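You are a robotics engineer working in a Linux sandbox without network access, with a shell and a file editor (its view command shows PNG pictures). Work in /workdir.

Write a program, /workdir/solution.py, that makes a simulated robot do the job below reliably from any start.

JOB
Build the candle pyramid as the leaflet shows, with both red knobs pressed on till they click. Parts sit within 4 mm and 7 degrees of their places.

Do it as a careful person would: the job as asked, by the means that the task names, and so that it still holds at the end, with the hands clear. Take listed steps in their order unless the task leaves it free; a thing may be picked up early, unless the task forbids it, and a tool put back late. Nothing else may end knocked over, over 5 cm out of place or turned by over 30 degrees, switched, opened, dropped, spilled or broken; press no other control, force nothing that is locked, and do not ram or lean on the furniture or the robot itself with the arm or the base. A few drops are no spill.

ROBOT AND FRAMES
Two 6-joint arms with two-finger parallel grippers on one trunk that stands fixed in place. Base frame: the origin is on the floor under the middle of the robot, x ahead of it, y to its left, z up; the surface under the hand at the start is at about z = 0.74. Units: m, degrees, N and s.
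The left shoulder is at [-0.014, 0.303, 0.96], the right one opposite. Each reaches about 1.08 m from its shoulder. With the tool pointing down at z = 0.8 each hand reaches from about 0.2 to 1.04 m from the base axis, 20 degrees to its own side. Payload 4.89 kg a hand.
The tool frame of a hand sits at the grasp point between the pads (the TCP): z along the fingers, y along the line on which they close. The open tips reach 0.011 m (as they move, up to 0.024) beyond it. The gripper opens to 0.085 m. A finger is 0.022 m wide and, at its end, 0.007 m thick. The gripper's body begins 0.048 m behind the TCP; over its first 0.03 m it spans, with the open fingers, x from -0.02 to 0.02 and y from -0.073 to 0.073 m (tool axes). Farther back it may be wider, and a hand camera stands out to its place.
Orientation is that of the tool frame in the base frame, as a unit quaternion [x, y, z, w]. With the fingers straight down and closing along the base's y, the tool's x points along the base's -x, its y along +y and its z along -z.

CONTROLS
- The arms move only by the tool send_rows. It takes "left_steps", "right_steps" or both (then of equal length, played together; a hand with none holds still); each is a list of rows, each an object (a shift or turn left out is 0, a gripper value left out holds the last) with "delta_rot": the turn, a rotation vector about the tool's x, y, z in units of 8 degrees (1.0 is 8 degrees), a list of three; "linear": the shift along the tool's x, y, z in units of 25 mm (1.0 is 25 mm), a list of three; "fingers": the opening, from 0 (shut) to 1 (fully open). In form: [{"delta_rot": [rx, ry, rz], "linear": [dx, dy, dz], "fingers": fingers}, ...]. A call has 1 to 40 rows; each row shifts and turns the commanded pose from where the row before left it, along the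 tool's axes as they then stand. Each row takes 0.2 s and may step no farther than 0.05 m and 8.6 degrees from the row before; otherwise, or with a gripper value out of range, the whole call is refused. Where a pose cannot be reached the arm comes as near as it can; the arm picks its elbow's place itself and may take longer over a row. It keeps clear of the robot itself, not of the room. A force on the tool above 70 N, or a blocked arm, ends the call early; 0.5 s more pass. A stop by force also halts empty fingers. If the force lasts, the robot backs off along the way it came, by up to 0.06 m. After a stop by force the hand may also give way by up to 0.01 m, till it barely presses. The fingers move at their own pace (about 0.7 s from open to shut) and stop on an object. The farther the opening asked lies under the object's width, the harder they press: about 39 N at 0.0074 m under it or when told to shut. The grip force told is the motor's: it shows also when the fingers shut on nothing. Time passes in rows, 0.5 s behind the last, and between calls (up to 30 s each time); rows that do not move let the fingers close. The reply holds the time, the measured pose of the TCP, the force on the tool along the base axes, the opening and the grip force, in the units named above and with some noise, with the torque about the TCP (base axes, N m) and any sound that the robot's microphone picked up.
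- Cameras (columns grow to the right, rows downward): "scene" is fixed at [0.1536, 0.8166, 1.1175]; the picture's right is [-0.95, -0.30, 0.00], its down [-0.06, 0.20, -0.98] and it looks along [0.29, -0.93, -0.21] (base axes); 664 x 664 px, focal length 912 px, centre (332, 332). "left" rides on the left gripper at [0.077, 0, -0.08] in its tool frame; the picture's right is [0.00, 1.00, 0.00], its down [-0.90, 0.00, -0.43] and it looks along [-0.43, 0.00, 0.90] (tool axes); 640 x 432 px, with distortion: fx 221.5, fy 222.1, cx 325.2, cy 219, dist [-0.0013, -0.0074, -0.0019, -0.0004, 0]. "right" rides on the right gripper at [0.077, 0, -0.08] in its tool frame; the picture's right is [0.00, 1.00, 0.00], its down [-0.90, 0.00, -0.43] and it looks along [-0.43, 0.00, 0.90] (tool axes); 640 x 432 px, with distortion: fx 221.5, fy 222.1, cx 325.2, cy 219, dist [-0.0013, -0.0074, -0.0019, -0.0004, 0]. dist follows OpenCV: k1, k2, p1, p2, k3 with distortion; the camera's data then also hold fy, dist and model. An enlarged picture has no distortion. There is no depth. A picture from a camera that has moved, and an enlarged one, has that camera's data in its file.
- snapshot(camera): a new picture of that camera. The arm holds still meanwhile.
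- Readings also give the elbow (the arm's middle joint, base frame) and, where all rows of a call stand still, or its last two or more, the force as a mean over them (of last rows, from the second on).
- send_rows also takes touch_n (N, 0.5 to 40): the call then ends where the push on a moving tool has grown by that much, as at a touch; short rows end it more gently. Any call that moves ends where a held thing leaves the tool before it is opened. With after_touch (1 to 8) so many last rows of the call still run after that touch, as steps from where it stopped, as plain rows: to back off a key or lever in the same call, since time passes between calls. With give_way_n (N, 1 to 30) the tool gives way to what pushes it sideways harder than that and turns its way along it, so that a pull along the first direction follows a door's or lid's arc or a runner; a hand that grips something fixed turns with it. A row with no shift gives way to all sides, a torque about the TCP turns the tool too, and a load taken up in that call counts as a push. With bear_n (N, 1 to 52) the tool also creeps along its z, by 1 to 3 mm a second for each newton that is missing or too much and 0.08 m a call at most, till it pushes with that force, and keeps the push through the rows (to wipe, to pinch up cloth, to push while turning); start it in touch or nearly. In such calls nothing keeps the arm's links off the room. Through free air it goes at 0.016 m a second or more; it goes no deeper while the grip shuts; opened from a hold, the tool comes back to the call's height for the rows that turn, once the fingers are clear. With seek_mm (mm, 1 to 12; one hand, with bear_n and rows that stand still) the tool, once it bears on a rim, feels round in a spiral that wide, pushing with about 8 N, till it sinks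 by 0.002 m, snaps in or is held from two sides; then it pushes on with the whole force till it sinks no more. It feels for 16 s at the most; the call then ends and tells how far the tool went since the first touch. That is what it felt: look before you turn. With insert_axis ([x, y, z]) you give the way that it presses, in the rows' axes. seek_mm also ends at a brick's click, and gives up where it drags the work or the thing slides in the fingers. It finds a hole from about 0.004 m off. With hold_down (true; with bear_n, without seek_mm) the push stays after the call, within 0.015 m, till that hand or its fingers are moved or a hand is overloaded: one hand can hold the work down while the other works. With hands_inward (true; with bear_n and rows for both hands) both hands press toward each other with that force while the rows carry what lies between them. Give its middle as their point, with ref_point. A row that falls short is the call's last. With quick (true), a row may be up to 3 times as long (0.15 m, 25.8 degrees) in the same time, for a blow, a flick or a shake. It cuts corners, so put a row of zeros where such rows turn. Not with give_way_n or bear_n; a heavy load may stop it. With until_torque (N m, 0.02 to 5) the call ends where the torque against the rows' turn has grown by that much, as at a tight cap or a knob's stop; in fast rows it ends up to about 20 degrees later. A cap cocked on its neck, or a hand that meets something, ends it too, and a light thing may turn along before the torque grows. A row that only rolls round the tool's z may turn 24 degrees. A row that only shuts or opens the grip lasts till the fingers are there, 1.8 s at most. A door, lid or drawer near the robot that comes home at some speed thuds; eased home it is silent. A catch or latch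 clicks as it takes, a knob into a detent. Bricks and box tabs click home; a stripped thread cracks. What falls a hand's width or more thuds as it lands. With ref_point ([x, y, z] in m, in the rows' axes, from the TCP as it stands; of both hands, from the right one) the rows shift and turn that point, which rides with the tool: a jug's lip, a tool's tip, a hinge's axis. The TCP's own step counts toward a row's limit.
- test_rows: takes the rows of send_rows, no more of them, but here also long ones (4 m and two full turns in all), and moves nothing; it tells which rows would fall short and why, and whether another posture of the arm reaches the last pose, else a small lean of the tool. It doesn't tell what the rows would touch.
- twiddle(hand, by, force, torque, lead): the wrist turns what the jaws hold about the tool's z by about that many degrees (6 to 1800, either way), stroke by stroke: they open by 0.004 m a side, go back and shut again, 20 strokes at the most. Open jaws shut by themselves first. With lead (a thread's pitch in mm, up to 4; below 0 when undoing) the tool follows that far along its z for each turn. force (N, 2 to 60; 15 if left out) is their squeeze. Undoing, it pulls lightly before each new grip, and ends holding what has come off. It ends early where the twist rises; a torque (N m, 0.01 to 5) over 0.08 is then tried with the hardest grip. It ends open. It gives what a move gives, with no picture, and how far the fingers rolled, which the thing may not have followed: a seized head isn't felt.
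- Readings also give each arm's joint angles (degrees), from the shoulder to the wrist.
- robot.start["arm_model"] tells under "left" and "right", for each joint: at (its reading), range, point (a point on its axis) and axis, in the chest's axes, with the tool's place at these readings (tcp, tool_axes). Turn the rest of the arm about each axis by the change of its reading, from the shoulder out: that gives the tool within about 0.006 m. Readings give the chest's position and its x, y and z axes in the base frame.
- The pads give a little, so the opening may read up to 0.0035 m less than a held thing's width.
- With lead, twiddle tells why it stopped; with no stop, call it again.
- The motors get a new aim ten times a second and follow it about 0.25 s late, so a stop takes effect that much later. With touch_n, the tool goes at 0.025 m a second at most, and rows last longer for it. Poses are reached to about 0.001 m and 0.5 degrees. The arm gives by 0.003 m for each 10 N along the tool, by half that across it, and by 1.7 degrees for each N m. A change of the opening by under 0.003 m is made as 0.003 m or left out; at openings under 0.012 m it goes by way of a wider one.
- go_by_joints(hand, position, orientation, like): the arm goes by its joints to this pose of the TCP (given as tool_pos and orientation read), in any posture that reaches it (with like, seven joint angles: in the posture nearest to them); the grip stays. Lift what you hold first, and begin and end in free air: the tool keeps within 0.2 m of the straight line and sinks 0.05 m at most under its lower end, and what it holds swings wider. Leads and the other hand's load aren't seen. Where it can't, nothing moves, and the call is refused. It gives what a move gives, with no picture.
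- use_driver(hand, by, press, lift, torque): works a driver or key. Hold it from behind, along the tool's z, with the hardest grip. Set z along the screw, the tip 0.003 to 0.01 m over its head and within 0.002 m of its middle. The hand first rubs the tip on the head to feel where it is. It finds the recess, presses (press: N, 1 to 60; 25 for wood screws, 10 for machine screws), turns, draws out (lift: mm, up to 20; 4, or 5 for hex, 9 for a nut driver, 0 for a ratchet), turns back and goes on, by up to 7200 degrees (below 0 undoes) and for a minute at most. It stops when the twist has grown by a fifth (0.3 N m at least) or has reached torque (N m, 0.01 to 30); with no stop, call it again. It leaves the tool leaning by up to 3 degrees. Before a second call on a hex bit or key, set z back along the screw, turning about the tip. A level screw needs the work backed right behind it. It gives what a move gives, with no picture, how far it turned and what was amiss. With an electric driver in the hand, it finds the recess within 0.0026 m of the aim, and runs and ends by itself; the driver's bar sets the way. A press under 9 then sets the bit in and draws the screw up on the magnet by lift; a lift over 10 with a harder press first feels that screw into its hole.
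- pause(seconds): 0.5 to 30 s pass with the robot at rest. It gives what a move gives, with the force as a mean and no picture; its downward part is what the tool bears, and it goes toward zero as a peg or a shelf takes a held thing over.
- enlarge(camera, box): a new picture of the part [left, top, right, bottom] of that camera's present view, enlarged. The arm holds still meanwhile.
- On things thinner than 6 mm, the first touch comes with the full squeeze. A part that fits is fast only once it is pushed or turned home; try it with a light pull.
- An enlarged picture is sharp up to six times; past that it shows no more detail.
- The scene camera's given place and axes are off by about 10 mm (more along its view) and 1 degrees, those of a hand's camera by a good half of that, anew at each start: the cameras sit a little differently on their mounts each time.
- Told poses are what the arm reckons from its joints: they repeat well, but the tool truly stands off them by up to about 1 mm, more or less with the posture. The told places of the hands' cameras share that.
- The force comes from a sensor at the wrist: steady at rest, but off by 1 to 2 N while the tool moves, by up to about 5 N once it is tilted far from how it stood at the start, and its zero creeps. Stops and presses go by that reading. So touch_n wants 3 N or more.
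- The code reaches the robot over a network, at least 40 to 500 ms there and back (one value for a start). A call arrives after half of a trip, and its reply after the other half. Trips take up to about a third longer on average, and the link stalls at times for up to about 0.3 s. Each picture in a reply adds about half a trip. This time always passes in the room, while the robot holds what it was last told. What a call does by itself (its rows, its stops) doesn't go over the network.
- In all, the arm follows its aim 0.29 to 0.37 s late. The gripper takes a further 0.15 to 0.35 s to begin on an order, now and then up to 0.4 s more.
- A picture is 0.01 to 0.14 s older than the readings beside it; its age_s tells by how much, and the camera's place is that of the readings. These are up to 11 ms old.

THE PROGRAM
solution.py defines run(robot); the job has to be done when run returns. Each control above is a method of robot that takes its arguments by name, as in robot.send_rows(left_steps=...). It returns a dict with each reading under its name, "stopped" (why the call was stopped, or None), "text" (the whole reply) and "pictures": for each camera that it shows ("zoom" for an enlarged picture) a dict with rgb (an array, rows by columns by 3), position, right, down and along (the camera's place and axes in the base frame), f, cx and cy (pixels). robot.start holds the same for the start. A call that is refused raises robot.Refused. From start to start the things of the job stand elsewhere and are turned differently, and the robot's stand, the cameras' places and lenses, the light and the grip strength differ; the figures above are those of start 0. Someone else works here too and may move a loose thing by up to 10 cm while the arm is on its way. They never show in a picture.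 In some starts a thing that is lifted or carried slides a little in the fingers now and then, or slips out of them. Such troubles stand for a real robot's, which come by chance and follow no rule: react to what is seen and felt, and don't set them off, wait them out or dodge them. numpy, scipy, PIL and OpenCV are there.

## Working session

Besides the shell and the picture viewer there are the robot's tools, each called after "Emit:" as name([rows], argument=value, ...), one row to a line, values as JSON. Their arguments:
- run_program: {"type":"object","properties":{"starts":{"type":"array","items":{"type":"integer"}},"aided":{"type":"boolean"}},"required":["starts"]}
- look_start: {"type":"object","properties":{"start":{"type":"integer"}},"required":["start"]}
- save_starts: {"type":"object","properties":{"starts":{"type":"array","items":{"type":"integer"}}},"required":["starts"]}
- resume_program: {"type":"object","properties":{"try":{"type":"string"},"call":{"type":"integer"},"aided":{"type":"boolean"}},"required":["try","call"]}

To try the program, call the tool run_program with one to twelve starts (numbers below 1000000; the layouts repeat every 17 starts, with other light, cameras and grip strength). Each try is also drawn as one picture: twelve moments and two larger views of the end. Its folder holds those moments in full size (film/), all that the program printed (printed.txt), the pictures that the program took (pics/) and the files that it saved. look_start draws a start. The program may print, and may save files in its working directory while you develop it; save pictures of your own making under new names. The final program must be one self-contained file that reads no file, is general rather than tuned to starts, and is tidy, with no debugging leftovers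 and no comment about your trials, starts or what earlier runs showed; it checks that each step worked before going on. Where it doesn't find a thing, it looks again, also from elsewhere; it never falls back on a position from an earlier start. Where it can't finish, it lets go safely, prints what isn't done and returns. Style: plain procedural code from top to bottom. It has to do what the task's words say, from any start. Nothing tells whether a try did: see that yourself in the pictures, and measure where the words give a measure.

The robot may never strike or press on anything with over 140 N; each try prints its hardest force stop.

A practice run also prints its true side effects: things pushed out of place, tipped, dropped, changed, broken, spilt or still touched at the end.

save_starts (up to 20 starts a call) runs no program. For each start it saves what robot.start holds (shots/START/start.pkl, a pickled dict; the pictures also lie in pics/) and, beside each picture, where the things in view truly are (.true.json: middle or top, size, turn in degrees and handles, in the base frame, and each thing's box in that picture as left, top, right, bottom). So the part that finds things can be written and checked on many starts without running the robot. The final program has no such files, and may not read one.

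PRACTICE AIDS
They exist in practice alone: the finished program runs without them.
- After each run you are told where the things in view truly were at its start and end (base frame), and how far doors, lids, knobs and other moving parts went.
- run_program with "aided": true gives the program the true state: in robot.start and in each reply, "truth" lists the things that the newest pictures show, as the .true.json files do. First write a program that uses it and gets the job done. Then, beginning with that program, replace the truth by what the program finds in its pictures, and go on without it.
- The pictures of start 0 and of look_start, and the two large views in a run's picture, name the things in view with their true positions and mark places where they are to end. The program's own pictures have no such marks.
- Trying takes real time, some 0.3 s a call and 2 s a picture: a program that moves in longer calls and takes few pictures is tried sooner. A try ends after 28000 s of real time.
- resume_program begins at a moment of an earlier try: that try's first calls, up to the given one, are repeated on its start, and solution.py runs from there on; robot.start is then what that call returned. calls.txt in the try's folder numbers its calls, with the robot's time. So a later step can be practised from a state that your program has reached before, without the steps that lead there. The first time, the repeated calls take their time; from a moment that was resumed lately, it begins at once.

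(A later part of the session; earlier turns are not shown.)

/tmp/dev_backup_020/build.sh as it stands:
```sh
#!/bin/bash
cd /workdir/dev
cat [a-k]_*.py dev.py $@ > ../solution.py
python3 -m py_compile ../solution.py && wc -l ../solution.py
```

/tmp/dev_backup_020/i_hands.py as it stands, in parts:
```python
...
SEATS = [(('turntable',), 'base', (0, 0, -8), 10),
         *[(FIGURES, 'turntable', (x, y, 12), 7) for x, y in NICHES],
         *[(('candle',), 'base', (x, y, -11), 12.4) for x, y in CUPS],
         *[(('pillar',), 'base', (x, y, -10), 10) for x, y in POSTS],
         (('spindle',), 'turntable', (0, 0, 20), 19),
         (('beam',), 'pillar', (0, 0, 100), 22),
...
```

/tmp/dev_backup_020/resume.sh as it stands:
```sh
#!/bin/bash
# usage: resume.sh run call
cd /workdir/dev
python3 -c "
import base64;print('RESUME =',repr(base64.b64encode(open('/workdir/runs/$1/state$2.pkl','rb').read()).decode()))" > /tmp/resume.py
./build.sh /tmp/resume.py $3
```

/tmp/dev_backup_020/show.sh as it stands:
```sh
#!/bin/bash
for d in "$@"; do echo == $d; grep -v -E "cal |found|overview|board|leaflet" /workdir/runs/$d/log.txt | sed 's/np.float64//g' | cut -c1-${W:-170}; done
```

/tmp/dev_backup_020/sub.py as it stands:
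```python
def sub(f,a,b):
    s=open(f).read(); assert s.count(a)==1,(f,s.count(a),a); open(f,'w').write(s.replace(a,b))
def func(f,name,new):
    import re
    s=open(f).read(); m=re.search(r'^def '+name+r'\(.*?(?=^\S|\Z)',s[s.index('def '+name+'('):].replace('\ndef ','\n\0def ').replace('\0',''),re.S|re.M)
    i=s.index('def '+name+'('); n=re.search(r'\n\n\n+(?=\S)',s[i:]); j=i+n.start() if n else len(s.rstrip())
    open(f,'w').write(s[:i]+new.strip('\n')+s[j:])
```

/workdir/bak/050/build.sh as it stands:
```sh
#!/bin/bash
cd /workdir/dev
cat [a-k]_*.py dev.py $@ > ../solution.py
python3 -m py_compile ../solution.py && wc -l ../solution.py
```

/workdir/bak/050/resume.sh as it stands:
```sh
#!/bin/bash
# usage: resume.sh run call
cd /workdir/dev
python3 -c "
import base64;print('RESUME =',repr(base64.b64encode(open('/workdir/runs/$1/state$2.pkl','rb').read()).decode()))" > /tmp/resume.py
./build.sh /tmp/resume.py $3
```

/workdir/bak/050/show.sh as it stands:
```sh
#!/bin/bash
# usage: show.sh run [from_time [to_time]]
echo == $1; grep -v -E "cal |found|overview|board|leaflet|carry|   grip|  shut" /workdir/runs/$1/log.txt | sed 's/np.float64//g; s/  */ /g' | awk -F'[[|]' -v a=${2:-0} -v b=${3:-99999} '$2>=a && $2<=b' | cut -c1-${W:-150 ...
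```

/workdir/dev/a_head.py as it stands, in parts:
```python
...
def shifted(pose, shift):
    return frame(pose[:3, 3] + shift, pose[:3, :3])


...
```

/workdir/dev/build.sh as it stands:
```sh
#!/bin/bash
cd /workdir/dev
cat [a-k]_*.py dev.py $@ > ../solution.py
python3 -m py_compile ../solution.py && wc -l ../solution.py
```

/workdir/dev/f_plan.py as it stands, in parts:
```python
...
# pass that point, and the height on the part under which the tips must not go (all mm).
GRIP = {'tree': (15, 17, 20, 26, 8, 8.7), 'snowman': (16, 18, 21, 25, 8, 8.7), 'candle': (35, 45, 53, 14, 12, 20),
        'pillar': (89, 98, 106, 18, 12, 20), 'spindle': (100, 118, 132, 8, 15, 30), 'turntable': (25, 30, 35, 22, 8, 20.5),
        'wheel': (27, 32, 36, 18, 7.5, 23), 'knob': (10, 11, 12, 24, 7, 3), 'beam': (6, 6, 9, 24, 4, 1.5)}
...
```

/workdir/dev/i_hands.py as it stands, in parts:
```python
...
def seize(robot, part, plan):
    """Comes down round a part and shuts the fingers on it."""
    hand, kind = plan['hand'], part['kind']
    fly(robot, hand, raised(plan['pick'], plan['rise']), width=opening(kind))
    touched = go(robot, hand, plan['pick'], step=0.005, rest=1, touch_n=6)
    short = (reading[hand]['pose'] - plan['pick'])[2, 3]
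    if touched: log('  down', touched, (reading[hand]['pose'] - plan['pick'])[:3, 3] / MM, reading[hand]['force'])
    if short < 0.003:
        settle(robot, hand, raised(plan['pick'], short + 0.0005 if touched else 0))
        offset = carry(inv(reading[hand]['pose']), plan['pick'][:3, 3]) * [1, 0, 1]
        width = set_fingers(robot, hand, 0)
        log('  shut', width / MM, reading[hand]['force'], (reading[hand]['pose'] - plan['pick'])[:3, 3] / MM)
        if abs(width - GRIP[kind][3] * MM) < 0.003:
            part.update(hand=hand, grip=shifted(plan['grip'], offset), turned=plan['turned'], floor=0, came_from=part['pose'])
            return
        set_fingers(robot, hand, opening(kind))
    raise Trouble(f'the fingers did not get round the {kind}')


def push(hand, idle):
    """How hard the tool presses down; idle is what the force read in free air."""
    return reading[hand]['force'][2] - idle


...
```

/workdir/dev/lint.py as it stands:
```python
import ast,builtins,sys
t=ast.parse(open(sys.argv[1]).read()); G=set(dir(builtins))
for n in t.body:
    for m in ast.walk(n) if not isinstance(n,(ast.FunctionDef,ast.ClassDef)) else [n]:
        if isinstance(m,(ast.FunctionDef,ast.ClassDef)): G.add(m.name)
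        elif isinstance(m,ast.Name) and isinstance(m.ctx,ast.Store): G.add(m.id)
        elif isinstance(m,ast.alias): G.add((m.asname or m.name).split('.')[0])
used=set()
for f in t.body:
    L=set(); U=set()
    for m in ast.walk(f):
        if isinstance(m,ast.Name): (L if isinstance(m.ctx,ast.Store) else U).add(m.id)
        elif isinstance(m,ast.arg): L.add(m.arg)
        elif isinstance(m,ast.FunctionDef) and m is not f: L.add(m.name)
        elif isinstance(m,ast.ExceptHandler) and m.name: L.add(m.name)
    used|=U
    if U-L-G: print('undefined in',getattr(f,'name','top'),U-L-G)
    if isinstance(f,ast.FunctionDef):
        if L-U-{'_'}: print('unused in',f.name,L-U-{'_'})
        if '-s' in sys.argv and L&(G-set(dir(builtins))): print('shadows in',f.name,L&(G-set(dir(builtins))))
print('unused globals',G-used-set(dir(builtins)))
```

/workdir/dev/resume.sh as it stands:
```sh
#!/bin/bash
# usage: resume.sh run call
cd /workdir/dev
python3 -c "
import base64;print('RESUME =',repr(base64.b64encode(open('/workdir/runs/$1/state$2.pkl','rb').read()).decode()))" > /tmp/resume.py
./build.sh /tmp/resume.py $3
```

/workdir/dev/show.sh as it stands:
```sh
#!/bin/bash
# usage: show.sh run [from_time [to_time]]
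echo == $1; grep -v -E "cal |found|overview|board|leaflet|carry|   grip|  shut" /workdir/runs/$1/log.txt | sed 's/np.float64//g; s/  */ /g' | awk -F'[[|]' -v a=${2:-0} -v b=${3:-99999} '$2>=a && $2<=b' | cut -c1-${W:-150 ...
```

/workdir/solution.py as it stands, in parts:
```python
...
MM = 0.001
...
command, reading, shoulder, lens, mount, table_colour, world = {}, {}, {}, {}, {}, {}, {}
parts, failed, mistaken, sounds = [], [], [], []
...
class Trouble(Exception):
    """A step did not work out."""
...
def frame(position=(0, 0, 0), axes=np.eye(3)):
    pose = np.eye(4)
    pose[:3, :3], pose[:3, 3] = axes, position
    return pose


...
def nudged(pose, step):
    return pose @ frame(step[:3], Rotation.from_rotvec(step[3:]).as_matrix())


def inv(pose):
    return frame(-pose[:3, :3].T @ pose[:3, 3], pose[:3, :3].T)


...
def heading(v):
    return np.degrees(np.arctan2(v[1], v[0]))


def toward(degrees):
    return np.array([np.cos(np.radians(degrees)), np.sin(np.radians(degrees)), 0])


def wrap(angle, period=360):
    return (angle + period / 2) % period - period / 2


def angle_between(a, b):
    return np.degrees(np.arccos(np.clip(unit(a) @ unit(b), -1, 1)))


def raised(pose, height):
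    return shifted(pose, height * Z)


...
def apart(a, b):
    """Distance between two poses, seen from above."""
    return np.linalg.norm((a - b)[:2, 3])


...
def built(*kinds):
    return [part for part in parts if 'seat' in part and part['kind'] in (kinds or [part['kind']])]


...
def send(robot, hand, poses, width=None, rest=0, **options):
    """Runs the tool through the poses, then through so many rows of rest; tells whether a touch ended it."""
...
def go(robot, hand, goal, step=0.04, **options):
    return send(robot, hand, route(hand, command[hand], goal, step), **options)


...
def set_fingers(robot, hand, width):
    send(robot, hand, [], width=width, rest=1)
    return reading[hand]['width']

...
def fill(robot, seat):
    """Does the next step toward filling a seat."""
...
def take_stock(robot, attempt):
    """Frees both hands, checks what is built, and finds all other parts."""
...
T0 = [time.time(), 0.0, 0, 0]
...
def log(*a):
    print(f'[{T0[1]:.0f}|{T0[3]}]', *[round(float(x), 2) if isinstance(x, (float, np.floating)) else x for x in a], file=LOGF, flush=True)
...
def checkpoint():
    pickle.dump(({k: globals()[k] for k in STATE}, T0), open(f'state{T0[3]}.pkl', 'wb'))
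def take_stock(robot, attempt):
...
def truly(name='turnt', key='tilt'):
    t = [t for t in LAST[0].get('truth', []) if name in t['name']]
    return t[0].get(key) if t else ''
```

```bash
cd /workdir/dev && cat > /tmp/x.py <<'E'
rng = np.random.default_rng(5)
DATA = open('data.txt', 'w'); N = [0]
def let_go(robot, part):
    hand = part.pop('hand'); part.pop('seat', None)
    if apart(part['pose'], world['base']) > 0.05:
        part['hand'] = hand; return _let_go(robot, part)
    home, w = command[hand], reading[hand]['width']
    foot = frame([*part['pose'][:2, 3], built('turntable')[0]['pose'][2, 3] + 0.012])
    slant = angle_between(home[:3, 2], -Z)
    def release(mode):
        if mode == 'narrow':
            set_fingers(robot, hand, w + 0.001)
            if truly('tree') > 5: return 'POPn'
        set_fingers(robot, hand, w + 0.012)
        return 'POPw' if truly('tree') > 5 else 'ok'
    r = release('wide'); log('first', r, w, slant)
    while r == 'ok' and T0[1] < 2400:
        mode = rng.choice(['narrow', 'wide']); N[0] += 1
        send(robot, hand, [home], rest=1); set_fingers(robot, hand, 0)
        if truly('tree') > 5: r = 'POPgrip'; break
        g = inv(foot) @ reading[hand]['pose']; idle = push(hand, 0)
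        t, d, h = rng.choice([0, 1, 2, 3]), rng.uniform(0, 360), rng.choice([-0.3, 0.4, 1.2, 2.5])
        e = np.r_[rng.uniform(-0.3, 0.3, 2) * MM, 0, np.radians(t) * toward(d)[:2], 0]
        send(robot, hand, [raised(home, 0.001), nudged(raised(foot, 0.0025), e) @ g, nudged(raised(foot, max(h, 1) * MM), e) @ g, nudged(raised(foot, h * MM), e) @ g], rest=1)
        z = ((reading[hand]['pose'] @ inv(g))[2, 3] - foot[2, 3]) / MM
        before = truly('tree'), truly(), truly(key='yaw'), truly('tree', 'centre')[2]; f = push(hand, idle)
        r = release(mode)
        print(N[0], round(slant), mode, t, round(wrap(d - heading(home[:3, 1]))), h, round(z, 1), round(f, 1), *before, r, truly(key='yaw'), truly('tree'), file=DATA, flush=True)
    log('cycles', N[0], r, truly('tree', 'centre'), truly('tree'), truly())
    go(robot, hand, raised(command[hand], 0.05), step=0.01)
    raise Trouble('pop')
def _run(robot):
    take_stock(robot, 0)
    seat = (('tree',), 'turntable', (0, 33, 12), 7); SEATS[1] = seat; fresh = True; fails = 0
    while T0[1] < 2400 and fails < 4:
        try:
            if not fresh: take_stock(robot, 1 + fails)
            fresh = False; n = N[0]; checkpoint()
            while True: fill(robot, seat)
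        except (Trouble, robot.Refused) as trouble:
            log('TROUBLE', trouble); fails = 0 if str(trouble) == 'pop' else fails + 1; failed.clear()
E
sed -i '1i _let_go = let_go' /tmp/x.py
PYTHONPATH=. python3 - <<'E'
from sub import sub
sub('i_hands.py', "raised(plan['pick'], short + 0.0005 if touched else 0)", "raised(plan['pick'], max(0, short + 0.0005) if touched else 0)")
E
./resume.sh 050_start307 112 /tmp/x.py; python3 lint.py ../solution.py | tail -3
```

```text
1969 ../solution.py
unused in _run {'n'}
unused globals {'os'}
```

Emit:
resume_program(try="050_start307", call=112, aided=true)

```text
start 307: the program crashed; ended at 294 s after 100 calls; force stops 0; side effects: pyramid turntable is still touched; picture: runs/052_start307/film.png
truly, at the start (base frame, m): pyramid base middle [0.639, 0.068, 0.751], turned -53.0 degrees; thin candle middle [0.429, 0.209, 0.778], turned -45.0 degrees; thin candle middle [0.478, 0.159, 0.778], turned -45.0 degrees; thin candle middle [0.469, 0.248, 0.778], turned -45.0 degrees; thin candle middle [0.518, 0.198, 0.778], turned -45.0 degrees; turned pillar middle [0.492, 0.306, 0.814], turned -45.0 degrees; turned pillar middle [0.576, 0.22, 0.814], turned -45.0 degrees; wooden tree middle [0.388, 0.169, 0.778], turned -45.0 degrees; wooden snowman middle [0.437, 0.119, 0.777], turned -45.0 degrees; thin spindle middle [0.534, 0.263, 0.817], turned -45.0 degrees; white turntable middle [0.772, -0.127, 0.767], turned -48.0 degrees; green beam middle [0.737, -0.213, 0.764], turned -48.0 degrees; vane wheel middle [0.968, -0.19, 0.778], turned -121.0 degrees; round knob middle [0.816, -0.229, 0.768], turned 132.0 degrees; round knob middle [0.816, -0.311, 0.768], turned -80.0 degrees; green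 t-shirt middle [0.614, 0.416, 0.775], its own corners (two of the hem, then the upper outer ends) [[0.56, 0.332, 0.742], [0.634, 0.386, 0.741], [0.715, 0.417, 0.741], [0.521, 0.461, 0.741]], the middle of its top edge [0.655, 0.512, 0.748], 22% lying open
truly, at the end (base frame, m): pyramid base middle [0.639, 0.068, 0.751], turned -53.0 degrees; thin candle middle [0.429, 0.209, 0.778], turned -45.0 degrees; thin candle middle [0.478, 0.159, 0.778], turned -45.0 degrees; thin candle middle [0.469, 0.248, 0.778], turned -45.0 degrees; thin candle middle [0.518, 0.198, 0.778], turned -45.0 degrees; turned pillar middle [0.492, 0.306, 0.814], turned -45.0 degrees; turned pillar middle [0.576, 0.22, 0.814], turned -45.0 degrees; wooden tree middle [0.889, 0.035, 0.752], turned -146.0 degrees; wooden snowman middle [0.437, 0.119, 0.777], turned -45.0 degrees; thin spindle middle [0.534, 0.263, 0.817], turned -45.0 degrees; white turntable middle [0.639, 0.068, 0.772], turned -53.0 degrees; green beam middle [0.737, -0.213, 0.764], turned -48.0 degrees; vane wheel middle [0.968, -0.19, 0.778], turned -121.0 degrees; round knob middle [0.816, -0.229, 0.768], turned 132.0 degrees; round knob middle [0.816, -0.311, 0.768], turned -80.0 degrees; small peg board middle [0.473, 0.204, 0.749], turned -45.0 degrees
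Traceback (most recent call last):
  File "solution.py", line 1921, in run
    try: _run(Counted(robot))
         ~~~~^^^^^^^^^^^^^^^^
  File "solution.py", line 1965, in _run
    if not fresh: take_stock(robot, 1 + fails)
                  ~~~~~~~~~~^^^^^^^^^^^^^^^^^^
  File "solution.py", line 1903, in take_stock
    if RESUME is None or attempt: return _take_stock(robot, attempt)
                                         ~~~~~~~~~~~^^^^^^^^^^^^^^^^
  File "solution.py", line 1842, in take_stock
    review(robot)
    ~~~~~~^^^^^^^
  File "solution.py", line 1773, in review
    secure(robot, hand, part)
    ~~~~~~^^^^^^^^^^^^^^^^^^^
  File "solution.py", line 1751, in secure
    straighten(robot, hand, part)
    ~~~~~~~~~~^^^^^^^^^^^^^^^^^^^
  File "solution.py", line 1718, in straighten
    let_go(robot, part)
    ~~~~~~^^^^^^^^^^^^^
  File "solution.py", line 1936, in let_go
    foot = frame([*part['pose'][:2, 3], built('turntable')[0]['pose'][2, 3] + 0.012])
                                        ~~~~~~~~~~~~~~~~~~^^^
IndexError: list index out of range
```

```bash
cd /workdir/dev && cat ../runs/052_start307/data.txt; grep -E "first|cycles|dip" ../runs/052_start307/log.txt | cut -c1-330
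```

```text
1 5 wide 3 -175 0.4 1.0 -0.5 3 0 -56.0 0.792 POPw -44.0 99
[213|153]   dip [ 0.76 -0.41 -0.22] 9.6:0.6:0 8.6:-0.1:0 7.5:0.1:0 7.3:-0.1:0 6.5:0.6:0 6.4:-0.5:0 5.4:0.0:0 4.7:0.1:0 3.5:-0.3:0 2.8:0.2:0 0.7:-0.2:0 0.7:-0.3:0 -0.2:-0.3:0
[214|154] first ok 0.03 4.64
[220|158] cycles 1 POPw [0.855, 0.093, 0.752] 99 0
```

```bash
cd /workdir/dev && python3 - <<'E'
s=open('/tmp/x.py').read()
s=s.replace("""    hand = part.pop('hand'); part.pop('seat', None)
    if apart(part['pose'], world['base']) > 0.05:
        part['hand'] = hand; return _let_go(robot, part)
""","""    if part['kind'] != 'tree' or apart(part['pose'], world['base']) > 0.05: return _let_go(robot, part)
    hand = part.pop('hand'); part.pop('seat', None)
""").replace("rng.choice([0, 1, 2, 3])","rng.choice([0, 1, 2])").replace("[-0.3, 0.4, 1.2, 2.5]","[-0.3, 0.4, 1.5]").replace("default_rng(5)","default_rng(6)").replace("2400","3000")
open('/tmp/x.py','w').write(s)
E
./resume.sh 050_start307 112 /tmp/x.py
```

```text
1968 ../solution.py
```

Emit:
resume_program(try="050_start307", call=112, aided=true)

```text
start 307: the program ran to its end; ended at 1770 s after 919 calls; force stops 0; side effects: none; picture: runs/053_start307/film.png
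truly, at the start (base frame, m): pyramid base middle [0.639, 0.068, 0.751], turned -53.0 degrees; thin candle middle [0.429, 0.209, 0.778], turned -45.0 degrees; thin candle middle [0.478, 0.159, 0.778], turned -45.0 degrees; thin candle middle [0.469, 0.248, 0.778], turned -45.0 degrees; thin candle middle [0.518, 0.198, 0.778], turned -45.0 degrees; turned pillar middle [0.492, 0.306, 0.814], turned -45.0 degrees; turned pillar middle [0.576, 0.22, 0.814], turned -45.0 degrees; wooden tree middle [0.388, 0.169, 0.778], turned -45.0 degrees; wooden snowman middle [0.437, 0.119, 0.777], turned -45.0 degrees; thin spindle middle [0.534, 0.263, 0.817], turned -45.0 degrees; white turntable middle [0.772, -0.127, 0.767], turned -48.0 degrees; green beam middle [0.737, -0.213, 0.764], turned -48.0 degrees; vane wheel middle [0.968, -0.19, 0.778], turned -121.0 degrees; round knob middle [0.816, -0.229, 0.768], turned 132.0 degrees; round knob middle [0.816, -0.311, 0.768], turned -80.0 degrees; green t-shirt middle [0.614, 0.416, 0.775], its own corners (two of the hem, then the upper outer ends) [[0.56, 0.332, 0.742], [0.634, 0.386, 0.741], [0.715, 0.417, 0.741], [0.521, 0.461, 0.741]], the middle of its top edge [0.655, 0.512, 0.748], 22% lying open
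truly, at the end (base frame, m): pyramid base middle [0.64, 0.069, 0.751], turned -53.0 degrees; thin candle middle [0.429, 0.209, 0.778], turned -45.0 degrees; thin candle middle [0.478, 0.159, 0.778], turned -45.0 degrees; thin candle middle [0.469, 0.248, 0.778], turned -45.0 degrees; thin candle middle [0.518, 0.198, 0.778], turned -45.0 degrees; turned pillar middle [0.492, 0.306, 0.814], turned -45.0 degrees; turned pillar middle [0.576, 0.22, 0.814], turned -45.0 degrees; wooden tree middle [0.59, 0.271, 0.752], turned -125.0 degrees; wooden snowman middle [0.437, 0.119, 0.777], turned -45.0 degrees; thin spindle middle [0.534, 0.263, 0.817], turned -45.0 degrees; white turntable middle [0.64, 0.069, 0.771], turned -53.0 degrees; green beam middle [0.737, -0.213, 0.764], turned -48.0 degrees; vane wheel middle [0.968, -0.19, 0.778], turned -121.0 degrees; round knob middle [0.816, -0.229, 0.768], turned 132.0 degrees; round knob middle [0.816, -0.311, 0.768], turned -80.0 degrees; small peg board middle [0.473, 0.204, 0.749], turned -45.0 degrees
```

```bash
cd /workdir/dev && cat ../runs/053_start307/data.txt; grep -E "first|cycles|TROUBLE|seated|tree \(" ../runs/053_start307/log.txt | sed 's/np.float64//g' | cut -c1-130
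```

```text
1 8 narrow 1 34 1.5 1.9 -0.1 1 0 -55.0 0.793 ok -55.0 0
2 8 narrow 0 153 0.4 0.6 -0.2 0 0 -56.0 0.792 ok -56.0 0
3 8 narrow 0 -71 1.5 2.0 -0.9 0 0 -56.0 0.793 ok -56.0 0
4 8 wide 1 -167 1.5 2.0 -1.3 1 0 -56.0 0.794 ok -56.0 0
5 8 wide 2 66 0.4 0.9 -1.2 3 0 -55.0 0.793 POPw -56.0 69
6 60 wide 1 124 0.4 1.3 -0.1 1 0 -55.0 0.793 ok -55.0 0
7 60 narrow 2 -99 1.5 2.0 -0.5 2 0 -56.0 0.794 ok -56.0 0
8 60 narrow 1 170 0.4 1.8 -0.7 1 0 -54.0 0.794 POPn -49.0 99
9 59 wide 2 -53 1.5 1.0 0.0 2 0 -49.0 0.793 ok -49.0 0
10 59 wide 1 -129 1.5 1.2 -0.6 1 0 -50.0 0.793 ok -50.0 0
11 59 wide 2 -131 1.5 1.3 0.0 2 0 -50.0 0.793 ok -50.0 0
12 59 narrow 1 97 -0.3 0.2 1.2 1 0 -50.0 0.792 ok -47.0 0
13 59 narrow 0 -62 1.5 1.3 -0.2 0 0 -49.0 0.793 ok -49.0 0
14 59 wide 2 -2 0.4 0.7 -0.2 2 0 -50.0 0.792 ok -50.0 0
15 59 wide 1 83 -0.3 0.4 -0.2 1 0 -50.0 0.792 ok -49.0 0
16 59 wide 1 175 1.5 1.8 -0.8 1 0 -49.0 0.794 ok -49.0 0
17 59 narrow 2 74 1.5 2.0 -1.1 2 1 -50.0 0.794 ok -50.0 0
18 59 narrow 1 -40 0.4 0.2 -0.4 1 0 -50.0 0.792 ok -50.0 0
19 59 narrow 2 148 -0.3 0.3 1.6 2 0 -51.0 0.792 ok -51.0 0
20 59 narrow 0 24 1.5 2.6 -0.7 0 1 -50.0 0.794 ok -50.0 0
21 59 narrow 0 -168 0.4 0.9 0.4 0 0 -51.0 0.792 ok -51.0 0
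22 59 wide 1 -122 -0.3 0.1 0.6 1 0 -51.0 0.792 ok -51.0 0
23 59 narrow 0 -169 1.5 2.0 0.2 0 1 -50.0 0.794 ok -50.0 0
24 59 narrow 2 125 -0.3 1.0 0.4 2 0 -49.0 0.792 ok -49.0 0
25 59 wide 1 -108 0.4 0.8 0.5 1 0 -51.0 0.792 ok -51.0 0
26 59 wide 2 -110 1.5 2.1 0.0 2 2 -51.0 0.794 ok -51.0 0
27 59 wide 2 45 -0.3 0.2 0.7 2 0 -50.0 0.792 ok -50.0 0
28 59 wide 2 161 -0.3 0.3 1.6 2 0 -51.0 0.792 ok -51.0 0
29 59 narrow 2 -138 -0.3 0.1 2.3 2 0 -52.0 0.792 ok -52.0 0
30 59 narrow 1 -172 0.4 1.6 0.8 1 0 -51.0 0.793 ok -51.0 0
31 59 narrow 0 134 1.5 2.3 -0.4 0 2 -52.0 0.794 ok -52.0 0
32 59 wide 0 -122 0.4 0.7 0.4 0 0 -51.0 0.792 ok -51.0 0
33 59 wide 1 122 0.4 0.7 0.5 1 0 -52.0 0.792 ok -52.0 0
34 59 narrow 1 -148 1.5 2.0 -0.6 1 1 -53.0 0.794 POPn -55.0 20
35 15 narrow 0 125 -0.3 0.5 0.2 0 0 -55.0 0.793 POPn -57.0 12
36 7 wide 0 -49 1.5 1.0 -0.9 0 3 -54.0 0.793 ok -54.0 0
37 7 wide 2 -133 -0.3 -0.5 0.0 2 4 -54.0 0.791 POPw -54.0 99
38 66 wide 0 13 -0.3 -0.2 3.9 0 2 -52.0 0.791 ok -52.0 0
39 66 wide 2 -153 -0.3 -0.0 2.4 2 1 -53.0 0.792 ok -53.0 0
40 66 wide 1 -93 1.5 0.9 -0.5 1 1 -52.0 0.792 ok -52.0 0
41 66 narrow 0 -87 1.5 1.0 -0.4 0 0 -52.0 0.793 ok -52.0 0
42 66 narrow 0 -104 -0.3 -0.1 3.5 0 2 -52.0 0.791 ok -52.0 0
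43 66 wide 1 -133 1.5 1.0 0.1 1 0 -52.0 0.792 ok -52.0 0
44 66 wide 1 -40 0.4 -0.6 0.9 1 4 -50.0 0.791 ok -51.0 0
45 66 wide 1 140 0.4 -0.0 2.6 1 4 -51.0 0.791 ok -51.0 0
46 66 wide 2 71 -0.3 -0.1 4.2 2 4 -51.0 0.791 ok -50.0 0
47 66 narrow 0 61 0.4 -0.2 2.6 0 2 -49.0 0.791 ok -49.0 0
48 66 narrow 1 -50 1.5 0.6 -1.4 1 1 -49.0 0.792 POPn -53.0 103
[155|112] tree (0, 33, 12) left ('slant', (-7.5), 'firm', (9.9), 'cost', (0.58)) 
[166|119] tree (0, 33, 12) left ('slant', (-7.5), 'firm', (9.5), 'cost', (0.57)) 
[216|154] first ok 0.03 7.56
[249|177] cycles 5 POPw [0.927, 0.044, 0.761] 69 0
[251|178] TROUBLE pop
[302|215] tree (0, 33, 12) left ('slant', (60.0), 'firm', (5.7), 'cost', (2.87)) 
[331|221] tree (0, 33, 12) left ('slant', (75.0), 'firm', (7.0), 'cost', (1.15)) relay
[354|237] tree (0, 33, 12) left ('slant', (60.0), 'firm', (4.8), 'cost', (3.08)) 
[360|244] tree (0, 33, 12) left ('slant', (60.0), 'firm', (4.9), 'cost', (2.95)) 
[403|277] first ok 0.03 60.17
[422|290] cycles 8 POPn [0.726, -0.051, 0.752] 99 0
[424|291] TROUBLE pop
[476|328] tree (0, 33, 12) right ('slant', (-52.5), 'firm', (5.3), 'cost', (3.24)) 
[508|336] tree (0, 33, 12) right ('slant', (-52.5), 'firm', (4.8), 'cost', (3.02)) 
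[532|355] TROUBLE the tree slipped out of the fingers
[583|393] tree (0, 33, 12) left ('slant', (97.5), 'firm', (6.2), 'cost', (0.81)) relay
[615|399] tree (0, 33, 12) left ('slant', (60.0), 'firm', (5.5), 'cost', (2.86)) 
[661|433] first ok 0.03 59.33
[831|549] cycles 34 POPn [0.659, 0.081, 0.794] 20 0
[833|550] TROUBLE pop
[884|586] tree (0, 33, 12) left ('slant', (7.5), 'firm', (6.7), 'cost', (0.35)) 
[918|592] tree (0, 33, 12) left ('slant', (-15.0), 'firm', (8.7), 'cost', (0.35)) 
[967|629] first ok 0.03 15.21
[973|633] cycles 35 POPn [0.661, 0.083, 0.793] 12 0
[975|634] TROUBLE pop
[1026|671] tree (0, 33, 12) left ('slant', (7.5), 'firm', (7.0), 'cost', (0.36)) 
[1060|677] tree (0, 33, 12) left ('slant', (7.5), 'firm', (9.9), 'cost', (0.48)) 
[1126|726] first ok 0.03 7.39
[1138|734] cycles 37 POPw [0.614, 0.287, 0.752] 99 0
[1140|735] TROUBLE pop
[1191|772] tree (0, 33, 12) left ('slant', (90.0), 'firm', (6.3), 'cost', (0.8)) relay
[1226|778] tree (0, 33, 12) left ('slant', (67.5), 'firm', (6.2), 'cost', (3.21)) 
[1274|810] first ok 0.03 66.05
[1343|857] cycles 48 POPn [0.717, 0.207, 0.753] 103 0
[1344|858] TROUBLE pop
[1395|895] tree (0, 33, 12) left None 
[1431|901] tree (0, 33, 12) left None 
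[1431|901] TROUBLE the tree cannot be taken
[1509|939] tree (0, 33, 12) left None 
[1545|945] tree (0, 33, 12) left None 
[1545|945] TROUBLE the tree cannot be taken
[1623|981] tree (0, 33, 12) left None 
[1659|987] tree (0, 33, 12) left None 
[1659|987] TROUBLE the tree cannot be taken
[1734|1025] tree (0, 33, 12) left None 
[1770|1031] tree (0, 33, 12) left None 
[1770|1031] TROUBLE the tree cannot be taken
```

```bash
cd /workdir/dev && PYTHONPATH=. python3 - <<'E'
from sub import sub
sub('f_plan.py', "'tree': (15, 17, 20, 26, 8, 8.7), 'snowman': (16, 18, 21, 25, 8, 8.7)", "'tree': (29, 32, 33, 22, 8, 23.5), 'snowman': (16, 19, 21, 25, 8, 8.7)")
sub('i_hands.py', "if abs(width - GRIP[kind][3] * MM) < 0.003:", "if abs(width - (GRIP[kind][3] + 1) * MM) < 0.004:")
s=open('/tmp/x.py').read()
s=s.replace("rng.choice(['narrow', 'wide'])","'narrow'").replace("release('wide'); log('first', r, w, slant)","release('narrow'); log('first', r, w / MM, slant)").replace("default_rng(6)","default_rng(7)").replace("3000","2000")
s=s.replace("while r == 'ok' and T0[1] < 2000:","while r == 'ok' and T0[1] < 2000:\n        if N[0] % 40 == 39: N[0] += 1; r = 'enough'; break")
s=s.replace("""    go(robot, hand, raised(command[hand], 0.05), step=0.01)
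""","""    if r == 'enough':
        set_fingers(robot, hand, 0); go(robot, hand, raised(command[hand], 0.02), step=0.001)
        go(robot, hand, shifted(command[hand], [0.0, -0.17, 0.0])); go(robot, hand, raised(command[hand], -0.035), step=0.005); set_fingers(robot, hand, 0.06)
    go(robot, hand, raised(command[hand], 0.05), step=0.01)
""")
open('/tmp/x.py','w').write(s)
E
sed -i 's/shifted(command\[hand\], \[0.0, -0.17, 0.0\])/frame([0.53, -0.04, command[hand][2, 3]], command[hand][:3, :3])/' /tmp/x.py
./resume.sh 050_start307 112 /tmp/x.py
```

```text
1972 ../solution.py
```

Emit:
resume_program(try="050_start307", call=112, aided=true)

```text
start 307: the program ran to its end; ended at 456 s after 154 calls; force stops 0; side effects: none; picture: runs/054_start307/film.png
truly, at the start (base frame, m): pyramid base middle [0.639, 0.068, 0.751], turned -53.0 degrees; thin candle middle [0.429, 0.209, 0.778], turned -45.0 degrees; thin candle middle [0.478, 0.159, 0.778], turned -45.0 degrees; thin candle middle [0.469, 0.248, 0.778], turned -45.0 degrees; thin candle middle [0.518, 0.198, 0.778], turned -45.0 degrees; turned pillar middle [0.492, 0.306, 0.814], turned -45.0 degrees; turned pillar middle [0.576, 0.22, 0.814], turned -45.0 degrees; wooden tree middle [0.388, 0.169, 0.778], turned -45.0 degrees; wooden snowman middle [0.437, 0.119, 0.777], turned -45.0 degrees; thin spindle middle [0.534, 0.263, 0.817], turned -45.0 degrees; white turntable middle [0.772, -0.127, 0.767], turned -48.0 degrees; green beam middle [0.737, -0.213, 0.764], turned -48.0 degrees; vane wheel middle [0.968, -0.19, 0.778], turned -121.0 degrees; round knob middle [0.816, -0.229, 0.768], turned 132.0 degrees; round knob middle [0.816, -0.311, 0.768], turned -80.0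 degrees; green t-shirt middle [0.614, 0.416, 0.775], its own corners (two of the hem, then the upper outer ends) [[0.56, 0.332, 0.742], [0.634, 0.386, 0.741], [0.715, 0.417, 0.741], [0.521, 0.461, 0.741]], the middle of its top edge [0.655, 0.512, 0.748], 22% lying open
truly, at the end (base frame, m): pyramid base middle [0.639, 0.068, 0.751], turned -53.0 degrees; thin candle middle [0.429, 0.209, 0.778], turned -45.0 degrees; thin candle middle [0.478, 0.159, 0.778], turned -45.0 degrees; thin candle middle [0.469, 0.248, 0.778], turned -45.0 degrees; thin candle middle [0.518, 0.198, 0.778], turned -45.0 degrees; turned pillar middle [0.492, 0.306, 0.814], turned -45.0 degrees; turned pillar middle [0.576, 0.22, 0.814], turned -45.0 degrees; wooden tree middle [0.624, 0.205, 0.752], turned -58.0 degrees; wooden snowman middle [0.437, 0.119, 0.777], turned -45.0 degrees; thin spindle middle [0.534, 0.263, 0.817], turned -45.0 degrees; white turntable middle [0.639, 0.068, 0.771], turned -52.0 degrees; green beam middle [0.737, -0.213, 0.764], turned -48.0 degrees; vane wheel middle [0.968, -0.19, 0.778], turned -121.0 degrees; round knob middle [0.816, -0.229, 0.768], turned 132.0 degrees; round knob middle [0.816, -0.311, 0.768], turned -80.0 degrees; small peg board middle [0.473, 0.203, 0.749], turned -45.0 degrees
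```

```bash
cd /workdir/dev; cat ../runs/054_start307/data.txt; W=200 ./show.sh ../runs/054_start307 | cut -c1-200 | head -40
```

```text
== ../runs/054_start307
[155|112] tree (0, 33, 12) left ('slant', (0.0), 'firm', (9.0), 'cost', (0.03)) 
[161|119] inspect tree [32, 33] share 0.8 moved [ 0.02 1.44 -0.29] at [0.39 0.17 0.75] tilt 0.18
[161|119] tree (0, 33, 12) left ('slant', (0.0), 'firm', (9.0), 'cost', (0.01)) 
[181|133] inspect turntable [34, 35] share 0.87 moved [-0.25 0.06 -0.13] at [0.64 0.07 0.75] tilt 0.3
[183|135] lost stopped in row 7 (left hand): the held thing left the tool; the commanded pose is now the measured one 0.0 [0.67 0.09 0.79] []
[183|135] TROUBLE the tree slipped out of the fingers
[228|166] find base 0.9 0.85 [0.64 0.07 0.76] -53.16
[239|175] review [44, 45, 46] 0.96 [-0.04 0.1 -0.13]
[239|175] review turntable 0.78 [0.39 0.03 0.56]
[239|175] ranked [0.4, 0.28, 0.29]
[239|175] tree (0, 33, 12) left None 
[275|181] inspect tree [47, 48] share 0.76 moved [-0.37 -0.08 -1.23] at [0.65 0.22 0.75] tilt 99.28
[275|181] tree (0, 33, 12) left None 
[275|181] TROUBLE the tree cannot be taken
[320|207] find base 0.89 0.85 [0.64 0.07 0.76] -53.21
[331|216] review [56, 57, 58] 0.96 [ 0.09 0.05 -0.23]
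[331|216] review turntable 0.82 [ 0.34 -0.05 0.55]
[331|216] tree (0, 33, 12) left None 
[365|222] inspect tree [59, 60] share 0.7 moved [-1.01 0.16 0.09] at [0.65 0.22 0.76] tilt 99.2
[365|222] tree (0, 33, 12) left None 
[365|222] TROUBLE the tree cannot be taken
[409|251] find base 0.77 0.84 [0.64 0.07 0.76] -53.17
[420|260] review [69, 70, 71] 0.96 [-0.11 0.04 0.12]
[420|260] review turntable 0.85 [ 0.4 -0.12 0.52]
[420|260] tree (0, 33, 12) left None 
[456|266] inspect tree [72, 73] share 0.75 moved [-0.74 -0.11 -0.48] at [0.65 0.22 0.76] tilt 99.09
[456|266] tree (0, 33, 12) left None 
[456|266] TROUBLE the tree cannot be taken
[456|266] real 321.17
```

```bash
cd /workdir/dev && cat off.py | head -60; sed -n '1,/^def held/p' c_arm.py; ls ../runs/054_start307/*.pkl | tail -5; ls ../runs/054_start307/film
```

```text
import glob,sys,pickle,json,time
for _f in sorted(glob.glob('/workdir/dev/[a-k]_*.py')): exec(compile(open(_f).read(),_f,'exec'))
np.set_printoptions(precision=4,suppress=True,linewidth=200)
def log(*a): print(*[round(float(x),4) if isinstance(x,(float,np.floating)) else x for x in a])
shoulder.update(left=np.array([.06,.42,.96]),right=np.array([.06,-.42,.96])); mount.update(left=CAMERA,right=CAMERA)
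def load(run,n):
    f=glob.glob(f'/workdir/runs/{run}/v{n:03d}.pkl')[0]
    d=pickle.load(open(f,'rb')); d['rgb']=cv2.imread(f[:-4]+'.png')[:,:,::-1].copy()
    d['image']=cv2.GaussianBlur(d['rgb'].astype(np.float32),(0,0),0.7)+8
    d['size']=np.array(d['rgb'].shape[1::-1])
    if 'near' not in d: d['near']=depth_map(d)
    return d
def draw(view,pts,im=None,col=(0,255,0),scale=1):
    if im is None: im=cv2.resize(view['rgb'][:,:,::-1],None,fx=scale,fy=scale,interpolation=cv2.INTER_CUBIC)
    for u in project(view,pts): cv2.circle(im,tuple(np.round(((u+.5)*scale-.5)*16).astype(int).clip(-99999,99999).tolist()),12,col,-1,cv2.LINE_AA,4)
    return im
def overlay(view,kind,pose,im=None,col=(255,255,0),scale=1,others=()):
    P=carry(pose,outline(kind,carry(inv(pose),view['camera'][:3,3])/MM)[:,:3]*MM)
    return draw(view,P[in_sight(view,P)],im,col,scale)
def truth(s):
    T={}
    for c in ('scene','left','right'):
        for t in json.load(open(f'/workdir/shots/{s%17}/pics/000_{c}.true.json'))['things']: T[(t['name'],tuple(t['centre']))]=t
    return list(T.values())
sys.path.append('/workdir')
from mont import mont
def state(run):
    d=glob.glob(f'/workdir/runs/{run}')[0]
    st=pickle.load(open(d+'/state.pkl','rb')); mount.update(st['mount']); table_colour.update(st['table']); world.clear(); world['base']=st['base']; parts.clear(); shoulder.update(st['shoulder'])
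    import re
    ns=[int(x) for l in open(d+'/log.txt') if 'overview' in l for x in re.findall(r'\d+',l.split('overview')[1])]
    V=[load(run,n) for n in ns]
    for h in HANDS: learn_table_colour(h,[v for v in V if v['hand']==h])
    return V
NAMES={'thin candle':'candle','turned pillar':'pillar','wooden tree':'tree','wooden snowman':'snowman','thin spindle':'spindle','white turntable':'turntable','green beam':'beam','vane wheel':'wheel','round knob':'knob'}
MID={'candle':31.5,'pillar':66,'tree':27.5,'snowman':26.5,'spindle':70,'turntable':19.5,'beam':6,'wheel':20,'knob':10.5}
def err(s,kind,pose):
    c=carry(pose,MID[kind]*MM*Z); T=[t for t in truth(s) if NAMES.get(t['name'])==kind]
    if not T: return -1.
    return min(np.linalg.norm(c-t['centre']) for t in T)/MM
for _h in HANDS: lens[_h]=dict(f=221.5,centre=np.array([325.,219]),size=np.array([640,432])); command[_h]=frame([.4,-.6*SIDE[_h],1.06],pointing(0)); reading[_h]=dict(pose=command[_h],width=.085,squeeze=0)
def scatter(sets,title='',W=620,H=520):
    A=np.vstack([s[0] for s in sets if len(s[0])]); lo,hi=A.min(0),A.max(0); pad=(hi-lo)*.04+1e-9; lo=lo-pad; hi=hi+pad
    im=np.full((H,W,3),255,np.uint8); f=lambda p:(int((p[0]-lo[0])/(hi[0]-lo[0])*W),int(H-(p[1]-lo[1])/(hi[1]-lo[1])*H))
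    for k in (0,1):
        st=10**np.floor(np.log10((hi-lo)[k]/3)); st*=5 if (hi-lo)[k]/st>20 else 2 if (hi-lo)[k]/st>12 else 1
        for x in np.arange(np.ceil(lo[k]/st)*st,hi[k],st):
            a,b=((x,lo[1]),(x,hi[1])) if k==0 else ((lo[0],x),(hi[0],x)); cv2.line(im,f(a),f(b),(220,220,220)); cv2.putText(im,f'{x:.3g}',(f(a)[0]+2,f(a)[1]-3),0,.4,(0,0,0))
    for P,c,r in sets:
        for p in P: cv2.circle(im,f(p),r,c,-1)
    cv2.putText(im,title,(200,14),0,.55,(0,0,0)); return im
def loadstate(run,call):
    S,t=pickle.load(open(f'/workdir/runs/{run}/state{call}.pkl','rb'))
    for k in S:
        if isinstance(S[k],dict): globals()[k].clear(); globals()[k].update(S[k])
        else: globals()[k][:]=S[k]
    for p in parts:
        if 'seat' in p: p['seat']=next(s for s in SEATS if s[0]==p['seat'][0] and s[2][:2]==p['seat'][2][:2])
def dry():
    g=globals(); g['test']=lambda *a:''

# ---------------------------------------------------------------- the arms

def other(hand):
    return HANDS[hand == 'left']


def posture(hand, pose):
    """The arm's swing and its wrist's pitch, bend and roll at a tool pose, its stretch, and the lower links as balls."""
    side, (x, _, z, tcp) = SIDE[hand], pose[:3].T
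    wrist = tcp - 0.242 * z
    out = wrist - shoulder[hand]
    swing = heading(out) - side * np.degrees(np.arcsin(min(1, 0.134 / np.hypot(out[0], out[1]))))
    ahead, across = toward(swing), toward(swing + 90)
    link = unit([z[1] * across[2] - z[2] * across[1], z[2] * across[0], z[0] * across[1] - z[1] * across[0]])
    far, high = (out - 0.1 * link) @ ahead, (out - 0.1 * link)[2]
    stretch = np.hypot(far, high)
    pitch = np.degrees(np.arctan2(-link[2], link @ ahead))
    roll = side * np.degrees(np.arctan2(pose[:3, 1] @ link, -x @ link))
    angles = np.array([swing, pitch, angle_between(side * z, across), roll])
    slope = np.arctan2(high, far) - np.arccos(np.clip((stretch ** 2 + 0.392 ** 2 - 0.425 ** 2) / (0.784 * stretch), -1, 1))
    joint, forearm = wrist - 0.1 * link, np.cos(slope) * ahead + np.sin(slope) * Z
    centres = [wrist, wrist + 0.03 * link, joint, joint - side * 0.06 * across]
    centres += [joint - side * 0.127 * across - t * forearm for t in (0, 0.08, 0.16, 0.24)]
    return angles, stretch, np.column_stack([centres, np.full(len(centres), 0.058)])


def posture_axes(hand, angles):
    swing, pitch, bend, roll = angles
    return turn(Z, swing) @ turn(Y, pitch) @ turn(X, SIDE[hand] * (90 - bend)) @ pointing(0, 0, SIDE[hand] * roll)


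def headroom(centres, radii):
    """How far each ball is from the wall behind the table and from the shelf on that wall."""
    if 'back' not in world:
        return np.ones(len(radii))
    return np.interp(centres[:, 2] + radii, [1.2, 1.34], [0.44, 0.21]) - carry(inv(world['back']), centres)[:, 0] - radii


def reachable(hand, pose, spare=0.0):
    """Tells whether a tool pose is within the joints' ranges, and clear of the wall and the rest of the robot."""
    (swing, pitch, bend, roll), stretch, links = posture(hand, pose)
    if not (0.16 + spare < stretch < 0.810 - spare and abs(swing) < 80 and abs(pitch) < 80 and 25 < bend < 141 - 300 * spare
            and abs(roll) < 173 - 500 * spare):
        return False
    centres, radii = np.vstack([carry(pose, BULK[:, :3]), links[:4, :3]]), np.r_[BULK[:, 3], links[:4, 3]] + spare
    elbow = links[4, :3] + 0.392 * unit(links[5, :3] - links[4, :3])
    upper = np.linspace(shoulder[hand], elbow, 12) + SIDE[hand] * 0.135 * toward(swing + 90)
    if headroom(np.vstack([centres, links[4:, :3], elbow, upper[-1]]), np.r_[radii, np.full(6, 0.06)]).min() < 0:
        return False
    return ((cdist(centres, upper).min(1) > radii + 0.09).all() and np.hypot(upper[:, 0] + 0.15, upper[:, 1]).min() > 0.18
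            and (np.hypot(*np.maximum(centres[:, ::2] - [0.15, 0.76], 0).T) > radii + 0.055).all()
            and np.linalg.norm(centres - shoulder[other(hand)], axis=1).min() > 0.3 and (links[2, :3] - shoulder[hand]) @ toward(swing) > 0.02)


def held(hand):
../runs/054_start307/v069.pkl
../runs/054_start307/v070.pkl
../runs/054_start307/v071.pkl
../runs/054_start307/v072.pkl
../runs/054_start307/v073.pkl
00_155s.png
01_164s.png
02_190s.png
03_202s.png
04_226s.png
05_239s.png
06_287s.png
07_304s.png
08_360s.png
09_381s.png
10_450s.png
11_456s.png
```

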